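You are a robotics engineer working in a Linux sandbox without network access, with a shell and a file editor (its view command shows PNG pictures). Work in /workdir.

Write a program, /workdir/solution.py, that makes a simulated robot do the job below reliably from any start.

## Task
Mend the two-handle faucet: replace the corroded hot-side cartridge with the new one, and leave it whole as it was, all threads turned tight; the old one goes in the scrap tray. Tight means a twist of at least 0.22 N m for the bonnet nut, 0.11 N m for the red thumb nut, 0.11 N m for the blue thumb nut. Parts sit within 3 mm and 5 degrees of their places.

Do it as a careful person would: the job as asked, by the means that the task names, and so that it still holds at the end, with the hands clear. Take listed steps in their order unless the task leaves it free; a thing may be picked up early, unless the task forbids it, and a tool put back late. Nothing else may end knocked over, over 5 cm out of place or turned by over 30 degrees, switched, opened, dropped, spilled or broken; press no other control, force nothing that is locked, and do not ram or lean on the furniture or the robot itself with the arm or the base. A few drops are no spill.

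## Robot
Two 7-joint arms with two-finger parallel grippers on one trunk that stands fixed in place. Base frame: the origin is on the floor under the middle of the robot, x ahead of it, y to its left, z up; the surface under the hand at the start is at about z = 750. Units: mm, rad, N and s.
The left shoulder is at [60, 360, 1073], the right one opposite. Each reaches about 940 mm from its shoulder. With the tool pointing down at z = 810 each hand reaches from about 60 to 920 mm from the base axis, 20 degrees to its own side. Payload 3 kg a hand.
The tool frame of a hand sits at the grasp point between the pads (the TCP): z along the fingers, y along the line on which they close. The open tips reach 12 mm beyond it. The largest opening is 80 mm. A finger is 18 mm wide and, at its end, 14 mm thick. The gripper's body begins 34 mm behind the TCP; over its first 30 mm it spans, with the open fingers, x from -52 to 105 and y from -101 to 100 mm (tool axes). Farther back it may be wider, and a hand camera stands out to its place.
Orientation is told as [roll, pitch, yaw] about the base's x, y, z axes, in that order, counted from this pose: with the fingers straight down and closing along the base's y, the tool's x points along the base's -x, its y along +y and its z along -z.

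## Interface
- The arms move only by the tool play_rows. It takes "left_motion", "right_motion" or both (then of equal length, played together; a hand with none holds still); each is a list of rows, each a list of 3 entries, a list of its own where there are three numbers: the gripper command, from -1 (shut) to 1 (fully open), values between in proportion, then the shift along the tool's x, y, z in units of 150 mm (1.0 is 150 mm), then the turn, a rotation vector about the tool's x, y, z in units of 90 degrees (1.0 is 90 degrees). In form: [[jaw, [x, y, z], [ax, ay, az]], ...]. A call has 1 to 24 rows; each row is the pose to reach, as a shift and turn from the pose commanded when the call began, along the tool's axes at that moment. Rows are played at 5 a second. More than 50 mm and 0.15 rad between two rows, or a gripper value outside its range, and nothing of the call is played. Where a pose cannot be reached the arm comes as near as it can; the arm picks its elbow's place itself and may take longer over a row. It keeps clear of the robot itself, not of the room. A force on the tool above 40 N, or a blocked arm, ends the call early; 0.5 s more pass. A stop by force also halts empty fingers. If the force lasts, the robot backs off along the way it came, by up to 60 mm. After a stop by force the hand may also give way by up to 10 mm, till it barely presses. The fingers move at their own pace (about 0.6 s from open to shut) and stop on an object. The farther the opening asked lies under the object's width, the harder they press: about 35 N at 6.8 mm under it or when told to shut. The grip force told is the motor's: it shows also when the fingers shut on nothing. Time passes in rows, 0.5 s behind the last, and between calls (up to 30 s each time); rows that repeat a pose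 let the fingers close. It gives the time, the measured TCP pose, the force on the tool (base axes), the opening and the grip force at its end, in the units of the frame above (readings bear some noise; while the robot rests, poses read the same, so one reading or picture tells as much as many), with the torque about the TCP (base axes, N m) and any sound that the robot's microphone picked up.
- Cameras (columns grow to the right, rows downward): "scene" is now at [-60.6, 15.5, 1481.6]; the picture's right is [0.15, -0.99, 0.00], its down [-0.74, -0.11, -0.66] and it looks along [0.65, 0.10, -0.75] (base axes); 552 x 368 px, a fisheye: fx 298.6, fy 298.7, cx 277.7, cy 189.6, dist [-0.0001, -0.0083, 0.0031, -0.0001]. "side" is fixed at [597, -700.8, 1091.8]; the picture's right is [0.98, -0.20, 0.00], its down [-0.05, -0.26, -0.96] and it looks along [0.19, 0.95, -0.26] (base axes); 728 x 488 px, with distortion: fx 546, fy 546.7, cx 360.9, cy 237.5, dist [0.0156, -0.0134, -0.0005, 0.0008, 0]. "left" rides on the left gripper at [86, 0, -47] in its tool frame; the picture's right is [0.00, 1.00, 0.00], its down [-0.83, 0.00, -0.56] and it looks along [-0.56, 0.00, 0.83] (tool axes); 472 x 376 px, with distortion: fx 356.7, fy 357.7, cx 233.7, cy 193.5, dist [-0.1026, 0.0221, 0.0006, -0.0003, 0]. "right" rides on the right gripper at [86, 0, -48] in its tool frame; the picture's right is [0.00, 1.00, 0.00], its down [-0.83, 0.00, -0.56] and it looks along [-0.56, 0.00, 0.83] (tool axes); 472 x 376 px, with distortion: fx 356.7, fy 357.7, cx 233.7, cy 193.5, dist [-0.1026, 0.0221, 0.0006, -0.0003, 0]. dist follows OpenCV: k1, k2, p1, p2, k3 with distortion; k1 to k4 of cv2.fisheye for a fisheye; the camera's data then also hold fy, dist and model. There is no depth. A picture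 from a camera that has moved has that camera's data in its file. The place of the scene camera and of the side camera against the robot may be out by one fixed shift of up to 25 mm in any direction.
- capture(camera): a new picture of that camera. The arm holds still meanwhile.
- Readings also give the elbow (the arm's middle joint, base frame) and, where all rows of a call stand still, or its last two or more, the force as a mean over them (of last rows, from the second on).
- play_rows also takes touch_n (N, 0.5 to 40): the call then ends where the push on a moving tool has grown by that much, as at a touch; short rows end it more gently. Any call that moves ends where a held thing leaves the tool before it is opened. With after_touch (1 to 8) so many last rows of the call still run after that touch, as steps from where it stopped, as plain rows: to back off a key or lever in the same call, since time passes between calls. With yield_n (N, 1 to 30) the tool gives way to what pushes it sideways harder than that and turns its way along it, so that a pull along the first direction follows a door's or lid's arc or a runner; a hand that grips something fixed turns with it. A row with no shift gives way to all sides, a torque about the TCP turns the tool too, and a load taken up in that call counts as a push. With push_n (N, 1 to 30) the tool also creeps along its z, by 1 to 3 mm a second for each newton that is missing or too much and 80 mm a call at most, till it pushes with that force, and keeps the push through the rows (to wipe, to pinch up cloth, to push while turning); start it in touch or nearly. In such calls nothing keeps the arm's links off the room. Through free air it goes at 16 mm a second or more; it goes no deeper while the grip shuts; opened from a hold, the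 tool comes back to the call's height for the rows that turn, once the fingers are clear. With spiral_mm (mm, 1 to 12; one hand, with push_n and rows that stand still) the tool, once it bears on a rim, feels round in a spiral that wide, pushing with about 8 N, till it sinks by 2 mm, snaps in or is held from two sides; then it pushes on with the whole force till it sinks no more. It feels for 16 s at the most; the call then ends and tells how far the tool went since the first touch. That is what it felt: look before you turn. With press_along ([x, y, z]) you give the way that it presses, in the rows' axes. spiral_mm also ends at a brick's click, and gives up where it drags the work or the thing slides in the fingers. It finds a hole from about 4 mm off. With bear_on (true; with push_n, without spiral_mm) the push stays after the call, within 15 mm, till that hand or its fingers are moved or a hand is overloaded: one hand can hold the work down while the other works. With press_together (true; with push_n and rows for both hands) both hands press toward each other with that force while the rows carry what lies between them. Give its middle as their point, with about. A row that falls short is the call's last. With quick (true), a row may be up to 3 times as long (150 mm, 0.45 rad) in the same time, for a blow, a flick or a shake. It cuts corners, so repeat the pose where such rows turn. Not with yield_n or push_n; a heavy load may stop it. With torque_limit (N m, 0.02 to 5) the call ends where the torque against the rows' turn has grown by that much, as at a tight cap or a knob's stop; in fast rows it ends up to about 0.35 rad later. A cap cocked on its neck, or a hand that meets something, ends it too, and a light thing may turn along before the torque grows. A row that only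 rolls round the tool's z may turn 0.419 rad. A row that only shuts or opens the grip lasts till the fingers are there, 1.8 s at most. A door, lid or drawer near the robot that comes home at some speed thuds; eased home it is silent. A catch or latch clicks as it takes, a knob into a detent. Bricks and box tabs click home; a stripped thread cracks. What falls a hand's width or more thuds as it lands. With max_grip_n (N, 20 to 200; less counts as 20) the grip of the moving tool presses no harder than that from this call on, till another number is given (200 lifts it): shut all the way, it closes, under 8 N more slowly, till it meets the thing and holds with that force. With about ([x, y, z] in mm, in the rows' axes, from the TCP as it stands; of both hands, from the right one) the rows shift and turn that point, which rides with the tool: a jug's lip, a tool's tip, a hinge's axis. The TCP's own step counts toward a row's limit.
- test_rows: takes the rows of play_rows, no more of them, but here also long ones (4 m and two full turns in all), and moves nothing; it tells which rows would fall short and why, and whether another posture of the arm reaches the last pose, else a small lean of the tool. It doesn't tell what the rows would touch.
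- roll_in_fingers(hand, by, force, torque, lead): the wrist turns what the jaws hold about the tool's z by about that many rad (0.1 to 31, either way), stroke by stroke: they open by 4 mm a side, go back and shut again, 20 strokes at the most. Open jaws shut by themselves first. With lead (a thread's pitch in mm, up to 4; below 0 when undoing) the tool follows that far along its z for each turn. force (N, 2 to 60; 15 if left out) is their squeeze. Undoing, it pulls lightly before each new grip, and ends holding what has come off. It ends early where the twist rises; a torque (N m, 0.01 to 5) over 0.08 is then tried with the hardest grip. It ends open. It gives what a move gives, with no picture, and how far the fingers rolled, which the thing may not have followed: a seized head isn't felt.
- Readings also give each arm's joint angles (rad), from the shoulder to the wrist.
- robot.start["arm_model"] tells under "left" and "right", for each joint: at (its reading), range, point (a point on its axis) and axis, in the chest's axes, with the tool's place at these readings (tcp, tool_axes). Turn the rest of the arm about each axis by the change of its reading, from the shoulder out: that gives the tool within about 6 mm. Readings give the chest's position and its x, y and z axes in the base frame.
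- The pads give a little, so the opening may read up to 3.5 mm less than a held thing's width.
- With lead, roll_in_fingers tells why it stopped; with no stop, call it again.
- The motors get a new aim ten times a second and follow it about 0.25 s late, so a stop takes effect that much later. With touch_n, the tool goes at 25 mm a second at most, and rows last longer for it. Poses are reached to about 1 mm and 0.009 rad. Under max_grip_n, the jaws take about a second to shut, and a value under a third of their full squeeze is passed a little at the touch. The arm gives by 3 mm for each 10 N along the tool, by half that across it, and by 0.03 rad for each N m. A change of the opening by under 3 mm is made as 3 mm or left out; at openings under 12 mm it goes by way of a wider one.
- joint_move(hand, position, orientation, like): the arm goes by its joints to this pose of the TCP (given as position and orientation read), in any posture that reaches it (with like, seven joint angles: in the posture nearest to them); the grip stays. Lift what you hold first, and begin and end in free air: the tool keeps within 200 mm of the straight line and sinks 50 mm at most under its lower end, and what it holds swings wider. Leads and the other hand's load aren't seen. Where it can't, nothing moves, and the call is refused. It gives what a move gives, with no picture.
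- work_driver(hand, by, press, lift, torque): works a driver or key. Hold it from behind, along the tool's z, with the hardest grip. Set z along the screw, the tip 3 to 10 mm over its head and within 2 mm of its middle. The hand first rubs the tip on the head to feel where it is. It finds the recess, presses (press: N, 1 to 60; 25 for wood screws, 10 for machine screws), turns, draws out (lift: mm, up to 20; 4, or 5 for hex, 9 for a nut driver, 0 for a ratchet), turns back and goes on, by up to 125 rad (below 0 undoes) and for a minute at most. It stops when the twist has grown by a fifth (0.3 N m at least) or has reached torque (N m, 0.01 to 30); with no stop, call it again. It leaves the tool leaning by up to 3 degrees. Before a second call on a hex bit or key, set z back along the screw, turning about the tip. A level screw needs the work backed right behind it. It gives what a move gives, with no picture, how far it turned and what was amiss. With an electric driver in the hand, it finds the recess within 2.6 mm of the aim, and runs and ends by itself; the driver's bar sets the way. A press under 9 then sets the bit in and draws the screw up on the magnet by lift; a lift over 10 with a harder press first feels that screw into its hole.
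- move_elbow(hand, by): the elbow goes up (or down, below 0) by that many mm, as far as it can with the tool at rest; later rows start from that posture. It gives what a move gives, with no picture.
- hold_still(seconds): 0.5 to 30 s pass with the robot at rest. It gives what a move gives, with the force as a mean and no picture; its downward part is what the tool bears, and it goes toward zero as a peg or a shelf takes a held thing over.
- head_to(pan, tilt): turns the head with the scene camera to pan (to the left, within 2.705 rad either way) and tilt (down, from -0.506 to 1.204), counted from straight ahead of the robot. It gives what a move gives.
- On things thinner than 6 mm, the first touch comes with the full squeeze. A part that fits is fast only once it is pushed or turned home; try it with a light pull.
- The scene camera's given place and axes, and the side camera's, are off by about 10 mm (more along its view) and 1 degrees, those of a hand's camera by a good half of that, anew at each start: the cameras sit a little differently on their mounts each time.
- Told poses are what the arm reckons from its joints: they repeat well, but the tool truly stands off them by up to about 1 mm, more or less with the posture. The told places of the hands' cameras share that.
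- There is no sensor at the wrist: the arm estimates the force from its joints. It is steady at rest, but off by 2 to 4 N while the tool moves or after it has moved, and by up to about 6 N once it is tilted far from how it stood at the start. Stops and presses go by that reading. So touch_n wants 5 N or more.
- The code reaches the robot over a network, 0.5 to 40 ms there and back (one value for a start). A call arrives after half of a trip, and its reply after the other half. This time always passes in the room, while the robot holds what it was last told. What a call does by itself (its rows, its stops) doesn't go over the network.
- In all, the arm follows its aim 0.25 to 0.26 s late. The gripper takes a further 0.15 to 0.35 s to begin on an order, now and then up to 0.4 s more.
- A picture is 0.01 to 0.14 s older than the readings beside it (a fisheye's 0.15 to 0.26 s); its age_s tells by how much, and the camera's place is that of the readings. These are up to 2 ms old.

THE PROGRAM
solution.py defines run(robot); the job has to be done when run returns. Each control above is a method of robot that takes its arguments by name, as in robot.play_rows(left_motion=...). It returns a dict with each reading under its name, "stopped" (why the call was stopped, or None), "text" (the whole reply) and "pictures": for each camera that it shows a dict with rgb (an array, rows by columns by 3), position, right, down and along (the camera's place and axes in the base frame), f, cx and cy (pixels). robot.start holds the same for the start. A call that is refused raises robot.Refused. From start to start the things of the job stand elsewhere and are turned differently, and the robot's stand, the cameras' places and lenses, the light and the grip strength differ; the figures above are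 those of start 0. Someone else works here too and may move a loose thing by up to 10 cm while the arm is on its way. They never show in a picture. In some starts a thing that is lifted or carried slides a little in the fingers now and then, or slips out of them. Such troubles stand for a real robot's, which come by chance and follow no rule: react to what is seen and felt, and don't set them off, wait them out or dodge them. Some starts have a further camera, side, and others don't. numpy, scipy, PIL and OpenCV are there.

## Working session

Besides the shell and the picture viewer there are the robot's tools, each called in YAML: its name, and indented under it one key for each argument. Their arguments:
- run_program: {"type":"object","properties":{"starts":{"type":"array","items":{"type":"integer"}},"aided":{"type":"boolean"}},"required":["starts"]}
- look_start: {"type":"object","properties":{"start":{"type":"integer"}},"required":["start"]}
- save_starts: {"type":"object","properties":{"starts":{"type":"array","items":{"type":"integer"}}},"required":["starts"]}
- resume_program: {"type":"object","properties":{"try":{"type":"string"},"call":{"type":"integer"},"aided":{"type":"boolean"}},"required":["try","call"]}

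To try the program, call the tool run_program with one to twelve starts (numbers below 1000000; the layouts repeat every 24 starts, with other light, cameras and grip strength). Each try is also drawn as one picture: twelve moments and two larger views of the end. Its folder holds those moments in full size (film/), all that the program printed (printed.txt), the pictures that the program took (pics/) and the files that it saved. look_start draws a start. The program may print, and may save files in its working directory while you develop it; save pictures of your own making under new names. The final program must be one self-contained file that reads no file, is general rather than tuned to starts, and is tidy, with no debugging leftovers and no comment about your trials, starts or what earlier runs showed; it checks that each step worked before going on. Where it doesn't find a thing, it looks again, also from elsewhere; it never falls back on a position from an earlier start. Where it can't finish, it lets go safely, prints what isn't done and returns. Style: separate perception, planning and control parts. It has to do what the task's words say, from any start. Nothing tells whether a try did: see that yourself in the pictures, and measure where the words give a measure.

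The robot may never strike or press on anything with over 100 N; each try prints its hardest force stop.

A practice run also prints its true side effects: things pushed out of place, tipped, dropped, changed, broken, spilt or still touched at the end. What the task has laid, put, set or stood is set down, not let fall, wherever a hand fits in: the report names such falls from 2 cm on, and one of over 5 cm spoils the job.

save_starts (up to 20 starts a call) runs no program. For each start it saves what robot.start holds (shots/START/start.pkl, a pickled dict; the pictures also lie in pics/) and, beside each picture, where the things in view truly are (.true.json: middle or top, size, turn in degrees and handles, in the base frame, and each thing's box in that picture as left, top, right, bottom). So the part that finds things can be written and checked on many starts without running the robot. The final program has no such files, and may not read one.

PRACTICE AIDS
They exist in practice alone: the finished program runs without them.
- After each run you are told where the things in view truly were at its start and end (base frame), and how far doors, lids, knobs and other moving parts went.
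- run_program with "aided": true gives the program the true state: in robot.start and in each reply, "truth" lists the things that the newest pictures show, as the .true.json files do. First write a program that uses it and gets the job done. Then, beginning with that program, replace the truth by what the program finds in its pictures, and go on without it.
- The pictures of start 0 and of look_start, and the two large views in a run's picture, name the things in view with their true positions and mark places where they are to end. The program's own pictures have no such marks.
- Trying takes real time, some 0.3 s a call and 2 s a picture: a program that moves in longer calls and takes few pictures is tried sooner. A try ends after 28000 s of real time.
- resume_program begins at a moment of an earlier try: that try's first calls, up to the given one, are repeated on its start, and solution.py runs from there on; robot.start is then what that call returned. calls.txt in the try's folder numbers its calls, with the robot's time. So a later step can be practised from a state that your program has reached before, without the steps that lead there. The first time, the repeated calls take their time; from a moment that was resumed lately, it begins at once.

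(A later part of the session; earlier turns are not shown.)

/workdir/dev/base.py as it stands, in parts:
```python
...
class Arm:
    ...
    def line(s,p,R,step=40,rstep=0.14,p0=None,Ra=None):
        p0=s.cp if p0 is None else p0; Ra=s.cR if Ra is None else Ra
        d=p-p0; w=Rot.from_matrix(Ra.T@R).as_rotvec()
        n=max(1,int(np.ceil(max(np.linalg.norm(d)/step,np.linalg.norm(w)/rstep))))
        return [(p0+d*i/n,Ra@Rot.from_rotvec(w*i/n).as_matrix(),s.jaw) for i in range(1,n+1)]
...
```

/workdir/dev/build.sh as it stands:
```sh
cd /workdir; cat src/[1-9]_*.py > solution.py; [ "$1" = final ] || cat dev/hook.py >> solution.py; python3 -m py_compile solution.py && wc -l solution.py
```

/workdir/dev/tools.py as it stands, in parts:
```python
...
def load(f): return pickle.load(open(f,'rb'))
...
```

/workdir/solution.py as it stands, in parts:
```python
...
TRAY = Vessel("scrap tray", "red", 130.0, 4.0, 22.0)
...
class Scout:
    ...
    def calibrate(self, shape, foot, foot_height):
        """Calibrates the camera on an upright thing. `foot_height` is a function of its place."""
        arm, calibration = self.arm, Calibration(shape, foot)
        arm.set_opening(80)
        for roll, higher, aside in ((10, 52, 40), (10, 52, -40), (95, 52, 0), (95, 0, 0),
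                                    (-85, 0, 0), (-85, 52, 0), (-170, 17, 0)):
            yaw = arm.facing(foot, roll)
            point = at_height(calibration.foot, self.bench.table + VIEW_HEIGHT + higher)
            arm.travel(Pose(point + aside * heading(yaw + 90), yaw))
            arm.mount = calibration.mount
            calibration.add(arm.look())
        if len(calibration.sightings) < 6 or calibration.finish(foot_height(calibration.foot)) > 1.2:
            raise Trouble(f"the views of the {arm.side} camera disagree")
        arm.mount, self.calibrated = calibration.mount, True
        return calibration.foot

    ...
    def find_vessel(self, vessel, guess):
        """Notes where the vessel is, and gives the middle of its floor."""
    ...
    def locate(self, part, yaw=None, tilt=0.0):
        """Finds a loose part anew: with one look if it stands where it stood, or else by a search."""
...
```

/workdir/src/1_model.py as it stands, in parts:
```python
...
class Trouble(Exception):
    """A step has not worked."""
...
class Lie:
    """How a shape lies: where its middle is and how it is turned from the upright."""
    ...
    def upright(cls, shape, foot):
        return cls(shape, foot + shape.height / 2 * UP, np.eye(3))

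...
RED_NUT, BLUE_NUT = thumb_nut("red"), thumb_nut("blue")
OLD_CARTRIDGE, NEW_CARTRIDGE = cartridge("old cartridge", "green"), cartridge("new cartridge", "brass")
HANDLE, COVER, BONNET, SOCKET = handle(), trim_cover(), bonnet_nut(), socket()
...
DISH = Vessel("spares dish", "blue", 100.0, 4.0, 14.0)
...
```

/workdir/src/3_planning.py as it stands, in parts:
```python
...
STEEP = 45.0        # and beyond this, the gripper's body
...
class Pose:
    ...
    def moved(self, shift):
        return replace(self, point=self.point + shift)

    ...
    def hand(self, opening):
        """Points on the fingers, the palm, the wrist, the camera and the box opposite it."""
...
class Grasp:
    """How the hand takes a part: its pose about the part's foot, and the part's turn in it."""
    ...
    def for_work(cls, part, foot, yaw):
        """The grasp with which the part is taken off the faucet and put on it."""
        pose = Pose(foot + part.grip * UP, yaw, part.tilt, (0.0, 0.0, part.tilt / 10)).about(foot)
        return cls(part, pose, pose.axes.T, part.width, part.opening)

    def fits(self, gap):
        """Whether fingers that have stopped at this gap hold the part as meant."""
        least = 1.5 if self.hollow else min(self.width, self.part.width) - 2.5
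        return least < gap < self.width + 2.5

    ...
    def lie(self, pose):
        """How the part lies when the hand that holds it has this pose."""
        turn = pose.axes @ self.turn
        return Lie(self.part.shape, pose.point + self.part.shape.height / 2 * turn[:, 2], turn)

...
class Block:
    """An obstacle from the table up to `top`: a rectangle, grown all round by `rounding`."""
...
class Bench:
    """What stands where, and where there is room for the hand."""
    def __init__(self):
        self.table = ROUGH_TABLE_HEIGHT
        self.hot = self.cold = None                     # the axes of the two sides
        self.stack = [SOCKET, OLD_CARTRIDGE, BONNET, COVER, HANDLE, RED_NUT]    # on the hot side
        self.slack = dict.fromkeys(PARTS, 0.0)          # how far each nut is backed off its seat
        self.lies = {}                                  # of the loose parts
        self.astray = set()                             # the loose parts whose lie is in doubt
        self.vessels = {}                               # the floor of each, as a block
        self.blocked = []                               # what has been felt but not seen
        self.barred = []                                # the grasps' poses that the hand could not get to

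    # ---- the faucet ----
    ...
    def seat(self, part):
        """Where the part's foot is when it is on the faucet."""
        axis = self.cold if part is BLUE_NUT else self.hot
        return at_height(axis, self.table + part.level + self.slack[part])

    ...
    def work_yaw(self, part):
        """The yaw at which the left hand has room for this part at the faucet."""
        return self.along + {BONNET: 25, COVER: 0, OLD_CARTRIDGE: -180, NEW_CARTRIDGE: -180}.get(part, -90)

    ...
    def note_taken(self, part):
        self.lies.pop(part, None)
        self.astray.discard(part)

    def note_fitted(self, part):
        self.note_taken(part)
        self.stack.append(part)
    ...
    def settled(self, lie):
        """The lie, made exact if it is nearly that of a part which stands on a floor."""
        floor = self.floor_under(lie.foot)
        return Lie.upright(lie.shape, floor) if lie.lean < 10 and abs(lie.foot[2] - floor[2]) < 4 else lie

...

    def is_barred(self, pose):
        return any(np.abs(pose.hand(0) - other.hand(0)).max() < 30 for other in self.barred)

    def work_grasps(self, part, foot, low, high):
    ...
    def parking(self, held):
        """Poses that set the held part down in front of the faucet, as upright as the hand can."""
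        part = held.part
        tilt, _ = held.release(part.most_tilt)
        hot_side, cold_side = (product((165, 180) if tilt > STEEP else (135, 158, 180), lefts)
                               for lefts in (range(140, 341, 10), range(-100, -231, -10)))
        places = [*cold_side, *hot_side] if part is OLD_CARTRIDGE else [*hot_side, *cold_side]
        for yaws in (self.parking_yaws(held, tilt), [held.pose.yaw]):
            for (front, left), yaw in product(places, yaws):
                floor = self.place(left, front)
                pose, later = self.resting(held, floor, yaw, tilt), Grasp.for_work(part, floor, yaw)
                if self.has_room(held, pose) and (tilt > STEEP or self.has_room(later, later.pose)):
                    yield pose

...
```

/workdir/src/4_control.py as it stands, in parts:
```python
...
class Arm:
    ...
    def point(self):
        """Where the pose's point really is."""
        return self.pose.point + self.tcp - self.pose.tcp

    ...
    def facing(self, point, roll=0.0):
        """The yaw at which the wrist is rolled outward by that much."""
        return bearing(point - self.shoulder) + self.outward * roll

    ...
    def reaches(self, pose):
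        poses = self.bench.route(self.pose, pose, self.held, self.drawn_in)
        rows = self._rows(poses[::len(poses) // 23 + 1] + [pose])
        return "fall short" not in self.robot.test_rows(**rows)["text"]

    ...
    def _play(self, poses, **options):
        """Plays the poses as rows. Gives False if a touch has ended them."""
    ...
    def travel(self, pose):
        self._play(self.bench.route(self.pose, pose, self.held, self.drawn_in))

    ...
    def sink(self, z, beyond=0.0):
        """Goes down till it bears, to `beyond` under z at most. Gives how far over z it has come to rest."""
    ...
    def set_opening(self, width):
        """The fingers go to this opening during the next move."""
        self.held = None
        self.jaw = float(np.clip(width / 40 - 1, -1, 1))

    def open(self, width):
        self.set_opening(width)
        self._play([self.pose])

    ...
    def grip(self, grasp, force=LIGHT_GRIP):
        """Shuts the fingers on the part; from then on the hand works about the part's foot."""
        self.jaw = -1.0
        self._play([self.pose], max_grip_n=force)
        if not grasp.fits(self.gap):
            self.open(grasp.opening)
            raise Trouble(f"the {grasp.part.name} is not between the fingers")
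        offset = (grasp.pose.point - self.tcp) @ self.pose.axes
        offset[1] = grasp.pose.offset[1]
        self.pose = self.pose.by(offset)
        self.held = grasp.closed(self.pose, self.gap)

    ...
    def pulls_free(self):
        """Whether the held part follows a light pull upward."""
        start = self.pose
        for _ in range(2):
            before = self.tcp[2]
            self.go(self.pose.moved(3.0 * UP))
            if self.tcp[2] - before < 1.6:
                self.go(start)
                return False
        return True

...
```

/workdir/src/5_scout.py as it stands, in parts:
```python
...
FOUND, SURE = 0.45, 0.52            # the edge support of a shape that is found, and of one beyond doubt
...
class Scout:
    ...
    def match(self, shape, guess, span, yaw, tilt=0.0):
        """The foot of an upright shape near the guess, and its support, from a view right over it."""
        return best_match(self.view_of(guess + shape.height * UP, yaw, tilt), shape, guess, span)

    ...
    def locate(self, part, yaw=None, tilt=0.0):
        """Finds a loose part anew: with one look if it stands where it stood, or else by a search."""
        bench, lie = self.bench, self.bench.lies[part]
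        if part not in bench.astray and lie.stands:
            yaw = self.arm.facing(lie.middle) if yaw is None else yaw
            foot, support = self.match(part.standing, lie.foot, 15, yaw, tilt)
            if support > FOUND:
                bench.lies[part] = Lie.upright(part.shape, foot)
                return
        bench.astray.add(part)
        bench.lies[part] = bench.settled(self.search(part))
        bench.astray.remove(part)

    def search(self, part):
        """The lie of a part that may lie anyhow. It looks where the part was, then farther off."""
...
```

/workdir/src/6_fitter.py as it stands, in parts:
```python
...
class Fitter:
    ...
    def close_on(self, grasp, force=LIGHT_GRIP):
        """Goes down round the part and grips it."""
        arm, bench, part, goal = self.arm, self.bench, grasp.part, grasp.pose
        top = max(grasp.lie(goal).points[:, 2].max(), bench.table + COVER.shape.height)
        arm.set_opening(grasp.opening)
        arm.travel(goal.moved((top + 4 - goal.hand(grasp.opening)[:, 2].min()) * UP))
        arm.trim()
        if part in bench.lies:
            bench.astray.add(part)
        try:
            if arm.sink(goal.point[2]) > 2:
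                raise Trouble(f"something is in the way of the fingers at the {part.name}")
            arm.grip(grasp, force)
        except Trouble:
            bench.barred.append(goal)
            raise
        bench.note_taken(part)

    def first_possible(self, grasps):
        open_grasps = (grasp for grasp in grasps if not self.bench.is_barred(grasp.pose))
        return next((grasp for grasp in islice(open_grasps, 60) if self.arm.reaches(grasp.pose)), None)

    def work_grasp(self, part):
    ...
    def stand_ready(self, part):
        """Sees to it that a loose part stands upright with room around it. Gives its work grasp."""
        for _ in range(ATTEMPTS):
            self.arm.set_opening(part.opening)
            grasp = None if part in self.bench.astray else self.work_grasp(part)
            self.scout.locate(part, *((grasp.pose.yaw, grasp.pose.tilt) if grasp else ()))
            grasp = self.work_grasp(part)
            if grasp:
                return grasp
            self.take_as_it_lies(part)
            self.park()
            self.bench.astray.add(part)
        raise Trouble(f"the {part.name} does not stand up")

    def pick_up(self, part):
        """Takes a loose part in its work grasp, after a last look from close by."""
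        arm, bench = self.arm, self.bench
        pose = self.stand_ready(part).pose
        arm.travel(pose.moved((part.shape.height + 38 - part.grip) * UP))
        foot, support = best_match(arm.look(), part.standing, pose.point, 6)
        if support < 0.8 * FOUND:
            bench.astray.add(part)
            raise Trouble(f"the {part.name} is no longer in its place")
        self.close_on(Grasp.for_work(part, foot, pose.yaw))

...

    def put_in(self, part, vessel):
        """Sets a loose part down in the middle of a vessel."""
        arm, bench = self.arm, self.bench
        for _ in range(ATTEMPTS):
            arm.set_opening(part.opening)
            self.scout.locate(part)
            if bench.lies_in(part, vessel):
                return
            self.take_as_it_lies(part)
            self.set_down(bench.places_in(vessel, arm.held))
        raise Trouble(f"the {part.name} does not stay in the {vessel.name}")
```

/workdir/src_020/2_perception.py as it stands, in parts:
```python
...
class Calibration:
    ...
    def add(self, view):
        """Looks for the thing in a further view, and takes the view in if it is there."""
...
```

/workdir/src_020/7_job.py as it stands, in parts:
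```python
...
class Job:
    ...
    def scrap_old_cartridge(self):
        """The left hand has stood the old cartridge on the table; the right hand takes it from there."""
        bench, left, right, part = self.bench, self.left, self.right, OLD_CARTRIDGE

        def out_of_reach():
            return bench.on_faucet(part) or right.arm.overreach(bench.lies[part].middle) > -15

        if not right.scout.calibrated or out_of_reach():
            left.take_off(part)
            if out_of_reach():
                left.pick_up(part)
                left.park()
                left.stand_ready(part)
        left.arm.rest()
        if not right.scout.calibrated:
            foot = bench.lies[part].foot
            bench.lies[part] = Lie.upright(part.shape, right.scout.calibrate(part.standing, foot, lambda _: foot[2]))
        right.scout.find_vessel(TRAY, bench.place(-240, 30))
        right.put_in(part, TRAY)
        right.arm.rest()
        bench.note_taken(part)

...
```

View /workdir/runs/031_start72/film.png

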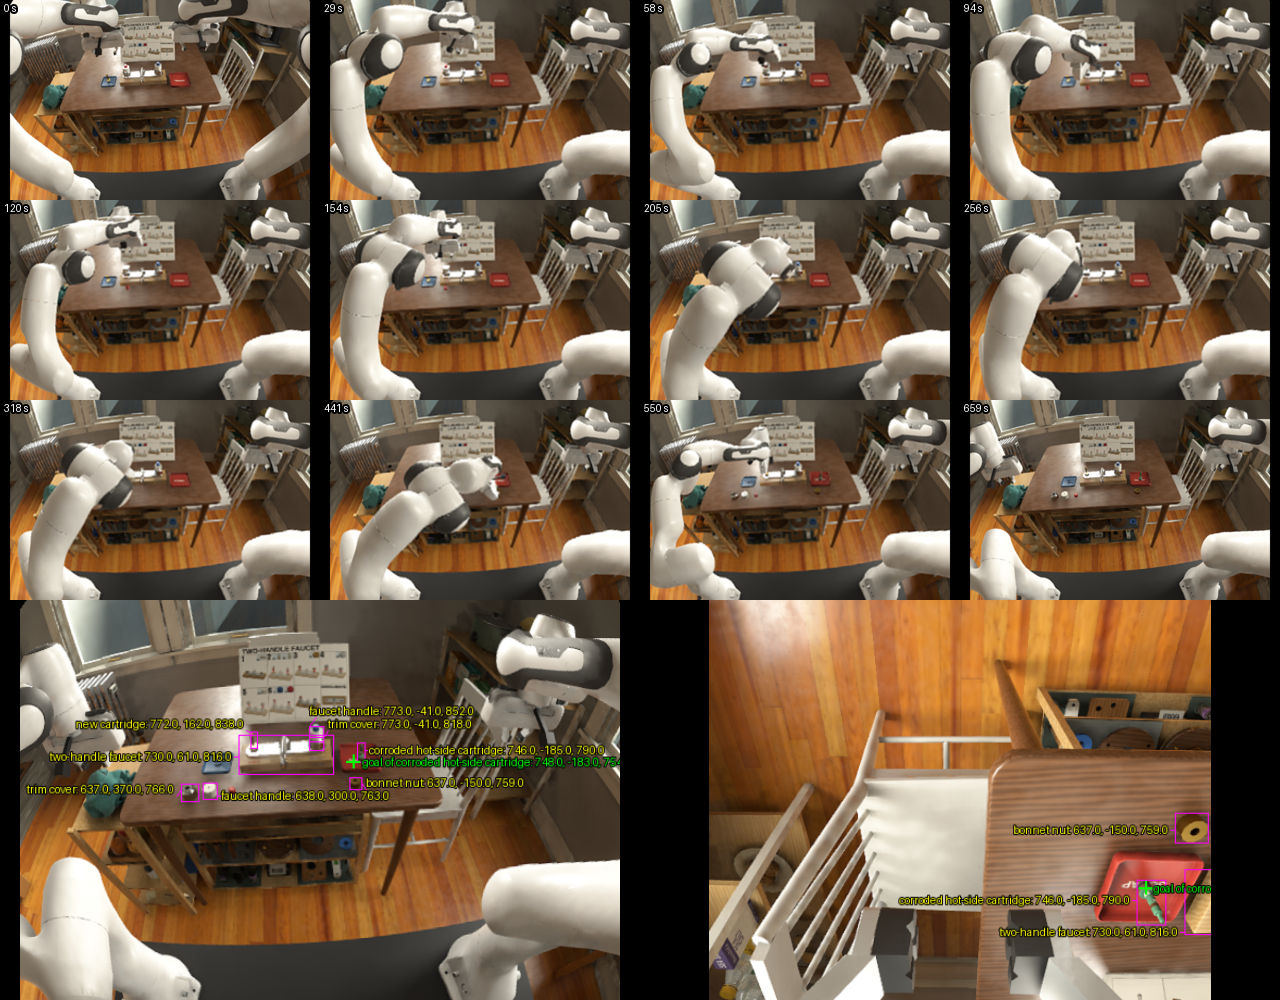

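```bash
cd /workdir; cat > /tmp/top.py <<'E'
import pickle, numpy as np, cv2, json
out=[]
for s in (72,77,80,83,85,91):
    st=pickle.load(open(f'/workdir/shots/{s}/start.pkl','rb')); p=st['pictures']['scene']
    tr=json.load(open(f'/workdir/shots/{s}/pics/000_scene.true.json')); tr=tr if isinstance(tr,list) else tr.get('things',tr)
    ym=[t for t in tr if t['name'].startswith('two-h')][0]['centre'][1]
    L,X=np.meshgrid(np.arange(600,-500,-2.),np.arange(950,450,-2.))
    P=np.dstack([X,L+ym,np.full_like(X,750)])-p['position']
    c=P@np.column_stack([p[k] for k in('right','down','along')])
    r=np.hypot(c[...,0],c[...,1]); th=np.arctan2(r,c[...,2]); d=p['dist']
    td=th*(1+d[0]*th**2+d[1]*th**4+d[2]*th**6+d[3]*th**8)
    u=c[...,0]/r*td*p['f']+p['cx']; v=c[...,1]/r*td*p['fy']+p['cy']
    im=cv2.remap(p['rgb'],u.astype('f'),v.astype('f'),cv2.INTER_LINEAR)[...,::-1].copy()
    for l in range(-400,600,100):
        cv2.line(im,((600-l)//2,150),((600-l)//2,215),(0,255,255),1); cv2.putText(im,str(l),((600-l)//2-14,235),0,.4,(0,255,255))
    cv2.putText(im,str(s),(4,14),0,.5,(0,255,0)); out.append(im)
cv2.imwrite('/tmp/top.png',np.vstack([np.hstack(out[i:i+2]) for i in (0,2,4)]))
E
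python3 /tmp/top.py
```

```text
(no output)
```

View /tmp/top.png

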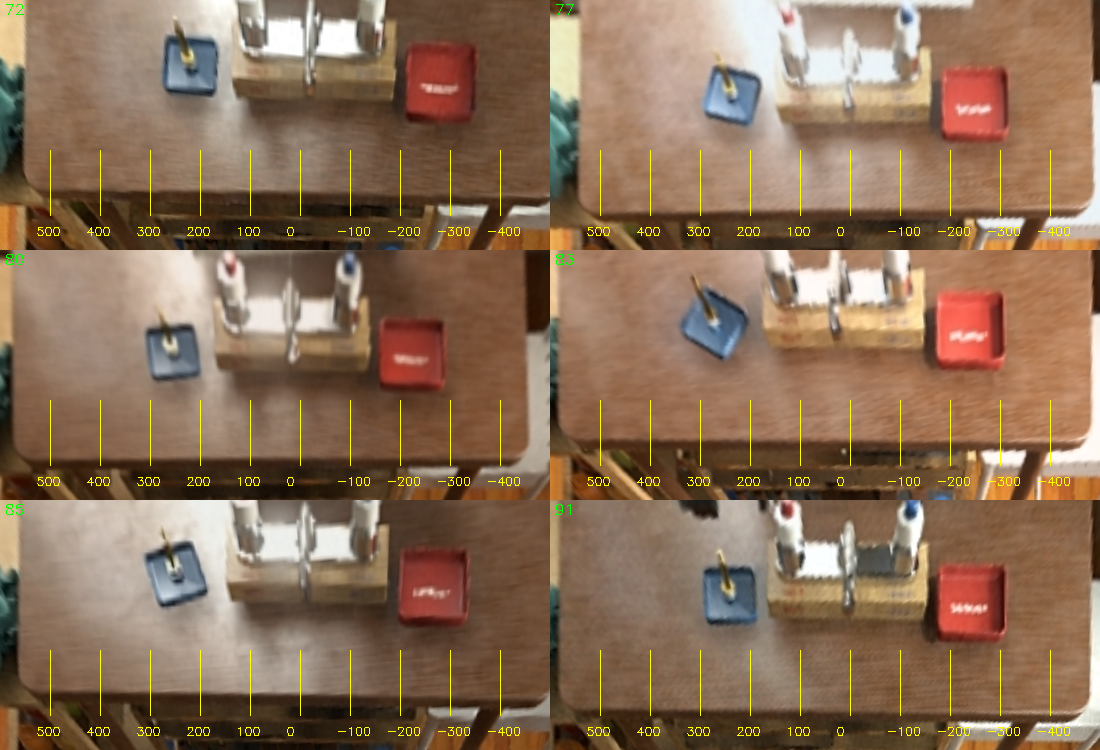

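```bash
cd /workdir; python3 - <<'E'
def sub(p, a, b):
    s=open(p).read(); assert s.count(a)==1, (p, a, s.count(a)); open(p,'w').write(s.replace(a,b))
P='src/3_planning.py'
sub(P,'''        hot_side, cold_side = (product((165, 180) if tilt > STEEP else (135, 158, 180), lefts)
                               for lefts in (range(140, 341, 10), range(-100, -231, -10)))
        places = [*cold_side, *hot_side] if part is OLD_CARTRIDGE else [*hot_side, *cold_side]
''','''        fronts = (165, 180) if tilt > STEEP else (135, 158, 180)
        for_right_hand = product(fronts, range(-100, -231, -10)) if part is OLD_CARTRIDGE else ()
        places = [*for_right_hand, *product(fronts, range(140, 441, 10))]
''')
sub(P,'''        self.barred = []                                # the grasps' poses that the hand could not get to
''','''        self.tried = []                                 # the poses of the grasps begun since one last worked
''')
sub(P,'''        self.astray.discard(part)

    def note_fitted''','''        self.astray.discard(part)
        self.tried.clear()

    def note_fitted''')
sub(P,'''    def is_barred(self, pose):
        return any(np.abs(pose.hand(0) - other.hand(0)).max() < 30 for other in self.barred)
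''','''    def is_untried(self, grasp):
        return all(np.abs(grasp.pose.hand(0) - pose.hand(0)).max() > 30 for pose in self.tried)
''')
F='src/6_fitter.py'
sub(F,'''        arm.set_opening(grasp.opening)
        arm.travel(goal.moved(''','''        bench.tried.append(goal)
        arm.set_opening(grasp.opening)
        arm.travel(goal.moved(''')
sub(F,'''        try:
            if arm.sink(goal.point[2]) > 2:
                raise Trouble(f"something is in the way of the fingers at the {part.name}")
            arm.grip(grasp, force)
        except Trouble:
            bench.barred.append(goal)
            raise
''','''        if arm.sink(goal.point[2]) > 2:
            raise Trouble(f"something is in the way of the fingers at the {part.name}")
        arm.grip(grasp, force)
''')
sub(F,'''        open_grasps = (grasp for grasp in grasps if not self.bench.is_barred(grasp.pose))
        return next((grasp for grasp in islice(open_grasps, 60) if self.arm.reaches(grasp.pose)), None)
''','''        untried = islice(filter(self.bench.is_untried, grasps), 60)
        return next((grasp for grasp in untried if self.arm.reaches(grasp.pose)), None)
''')
sub(F,'''        pose = self.stand_ready(part).pose
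''','''        pose = self.stand_ready(part).pose
        bench.tried.append(pose)
''')
S='src/5_scout.py'
sub(S,'''        if part not in bench.astray and lie.stands:
            yaw = self.arm.facing(lie.middle) if yaw is None else yaw
            foot, support = self.match(part.standing, lie.foot, 15, yaw, tilt)
            if support > FOUND:
                bench.lies[part] = Lie.upright(part.shape, foot)
                return
        bench.astray.add(part)
        bench.lies[part] = bench.settled(self.search(part))
        bench.astray.remove(part)
''','''        foot, support = None, 0.0
        stood = part not in bench.astray and lie.stands
        bench.astray.add(part)
        if stood:
            yaw = self.arm.facing(lie.middle) if yaw is None else yaw
            foot, support = self.match(part.standing, lie.foot, 15, yaw, tilt)
        bench.lies[part] = Lie.upright(part.shape, foot) if support > FOUND else bench.settled(self.search(part))
        bench.astray.remove(part)
''')
C='src/4_control.py'
sub(C,'''        self._play([self.pose], max_grip_n=force)
        if not grasp.fits(self.gap):
''','''        for _ in range(2):
            self._play([self.pose], max_grip_n=force)
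            if grasp.fits(self.gap):
                break
        else:
''')
E
grep -n "barred" src/*.py dev/mock.py dev/hook.py; bash dev/build.sh; for k in 1 2 3; do python3 dev/mock.py $k 0 2>&1 | tail -2; done
cat > /tmp/park.py <<'E'
import glob
exec(''.join(open(f).read() for f in sorted(glob.glob('/workdir/src/[1-9]_*.py'))))
from collections import Counter
rng=np.random.default_rng(0); c=Counter()
for k in range(60):
    b=Bench(); b.hot=np.array([773.,162,866]); b.cold=np.array([773.,-42,866])
    d=np.array([rng.uniform(742,785),rng.uniform(280,318),754]); b.vessels[DISH]=Block(d,754,0,rng.uniform(-35,35),(50,50))
    b.lies[NEW_CARTRIDGE]=Lie.upright(NEW_CARTRIDGE.shape,d); out=[]
    for part in (RED_NUT,HANDLE,COVER,BONNET,OLD_CARTRIDGE):
        g=Grasp.for_work(part,b.seat(part),b.work_yaw(part)); b.stack.remove(part)
        p=next(b.parking(g)); b.lies[part]=b.settled(g.lie(p)); out.append((round(773-p.point[0]),round(p.point[1]-60)))
    c[tuple(out)]+=1
for k,v in c.most_common(): print(v,k)
E
python3 /tmp/park.py
```

```text
1740 solution.py
The faucet is mended and the old cartridge is in the scrap tray.
sim 676 calls 540 cpu 3
The faucet is mended and the old cartridge is in the scrap tray.
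sim 676 calls 540 cpu 3
The faucet is mended and the old cartridge is in the scrap tray.
sim 673 calls 540 cpu 3
55 ((135, 140), (135, 210), (135, 280), (135, 340), (135, -150))
3 ((135, 140), (135, 210), (135, 300), (135, 360), (135, -150))
2 ((135, 140), (135, 210), (135, 290), (135, 350), (135, -150))
```

```bash
cd /workdir; python3 - <<'E'
def sub(p, a, b):
    s=open(p).read(); assert s.count(a)==1, (p, a, s.count(a)); open(p,'w').write(s.replace(a,b))
F='src/6_fitter.py'
sub(F,'''    def put_in(self, part, vessel):
        """Sets a loose part down in the middle of a vessel."""
''','''    def put_in(self, part, vessel, place):
        """Sets a loose part down in the middle of a vessel, which is looked for around the place."""
''')
sub(F,'''            arm.set_opening(part.opening)
            self.scout.locate(part)
            if bench.lies_in''','''            arm.set_opening(80)
            place = self.scout.find_vessel(vessel, place)
            arm.set_opening(part.opening)
            self.scout.locate(part)
            if bench.lies_in''')
sub('src/7_job.py','''        right.scout.find_vessel(TRAY, bench.place(-240, 30))
        right.put_in(part, TRAY)
''','''        right.put_in(part, TRAY, bench.place(-240, 30))
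''')
E
bash dev/build.sh; python3 dev/mock.py 1 0 2>&1 | tail -2; bash dev/build.sh final; python3 -m pyflakes solution.py 2>&1 | head; awk 'length>120' solution.py | wc -l; python3 - <<'E'
import ast,re
src=open('/workdir/solution.py').read(); t=ast.parse(src)
names=set()
for n in ast.walk(t):
    if isinstance(n,(ast.FunctionDef,ast.ClassDef)): names.add(n.name)
    if isinstance(n,ast.alias): names.add((n.asname or n.name))
for n in t.body:
    if isinstance(n,ast.Assign):
        for x in ast.walk(n.targets[0]):
            if isinstance(x,ast.Name): names.add(x.id)
print('used once only:',[n for n in names if len(re.findall(r'\b'+n+r'\b',src))<2])
E
grep -n '#' solution.py | grep -v '====\|----' | cut -c1-150; grep -nE 'open\(|truth|pickle|import ' solution.py
```

```text
1741 solution.py
The faucet is mended and the old cartridge is in the scrap tray.
sim 678 calls 542 cpu 2
1655 solution.py
python3.13: No module named pyflakes
0
used once only: []
44:# The faucet and its parts
50:STEM_SHOULDER, STEM_TIP = 110.0, 123.5      # over the table, with the cartridge fitted
58:    underside: tuple = ()   # the pieces from the foot up, for a view from below
122:    standing: Shape         # the edges that show best when it stands by itself
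123:    fitted: Shape           # and when it is the topmost part on the faucet
124:    level: float            # of its foot over the table, when fitted
125:    grip: float             # where the fingers take it, over its foot
126:    width: float            # between the pads
127:    tilt: float = 0.0       # of the hand, so that the palm clears the stem
225:# Perception
534:# Planning
537:SLIDE = 22.0        # how far a held part may have slid down in the fingers
538:LEAST_TILT = -15.0  # beyond this the camera would be lower than the fingertips
539:STEEP = 45.0        # and beyond this, the gripper's body
540:SHUT_TIPS = 12.3    # how far the shut fingers reach beyond the tool's point
625:    hollow: bool = False    # a finger may reach into the part's open end
675:        self.hot = self.cold = None                     # the axes of the two sides
676:        self.stack = [SOCKET, OLD_CARTRIDGE, BONNET, COVER, HANDLE, RED_NUT]    # on the hot side
677:        self.slack = dict.fromkeys(PARTS, 0.0)          # how far each nut is backed off its seat
678:        self.lies = {}                                  # of the loose parts
679:        self.astray = set()                             # the loose parts whose lie is in doubt
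680:        self.vessels = {}                               # the floor of each, as a block
681:        self.blocked = []                               # what has been felt but not seen
682:        self.tried = []                                 # the poses of the grasps begun since one last worked
923:# Control
928:REACH = 785.0       # from the shoulder, with the fingers pointing down
1158:# Looking about: perception with the arm's help
1162:FOUND, SURE = 0.45, 0.52            # the edge support of a shape that is found, and of one beyond doubt
1163:VIEW_HEIGHT = FAUCET_HEIGHT + 27    # the hand's least height over the table for a picture
1334:# Handling the parts
1566:# The job
5:from dataclasses import dataclass, replace
6:from functools import partial
7:from itertools import chain, islice, product
9:import cv2
10:import numpy as np
11:from scipy.optimize import least_squares
12:from scipy.spatial.transform import Rotation
1093:    def open(self, width):
1099:            self.open(self.held.opening)
1110:            self.open(grasp.opening)
1123:            self.open(held.opening)
1444:        self.arm.open(part.opening - 3)
```

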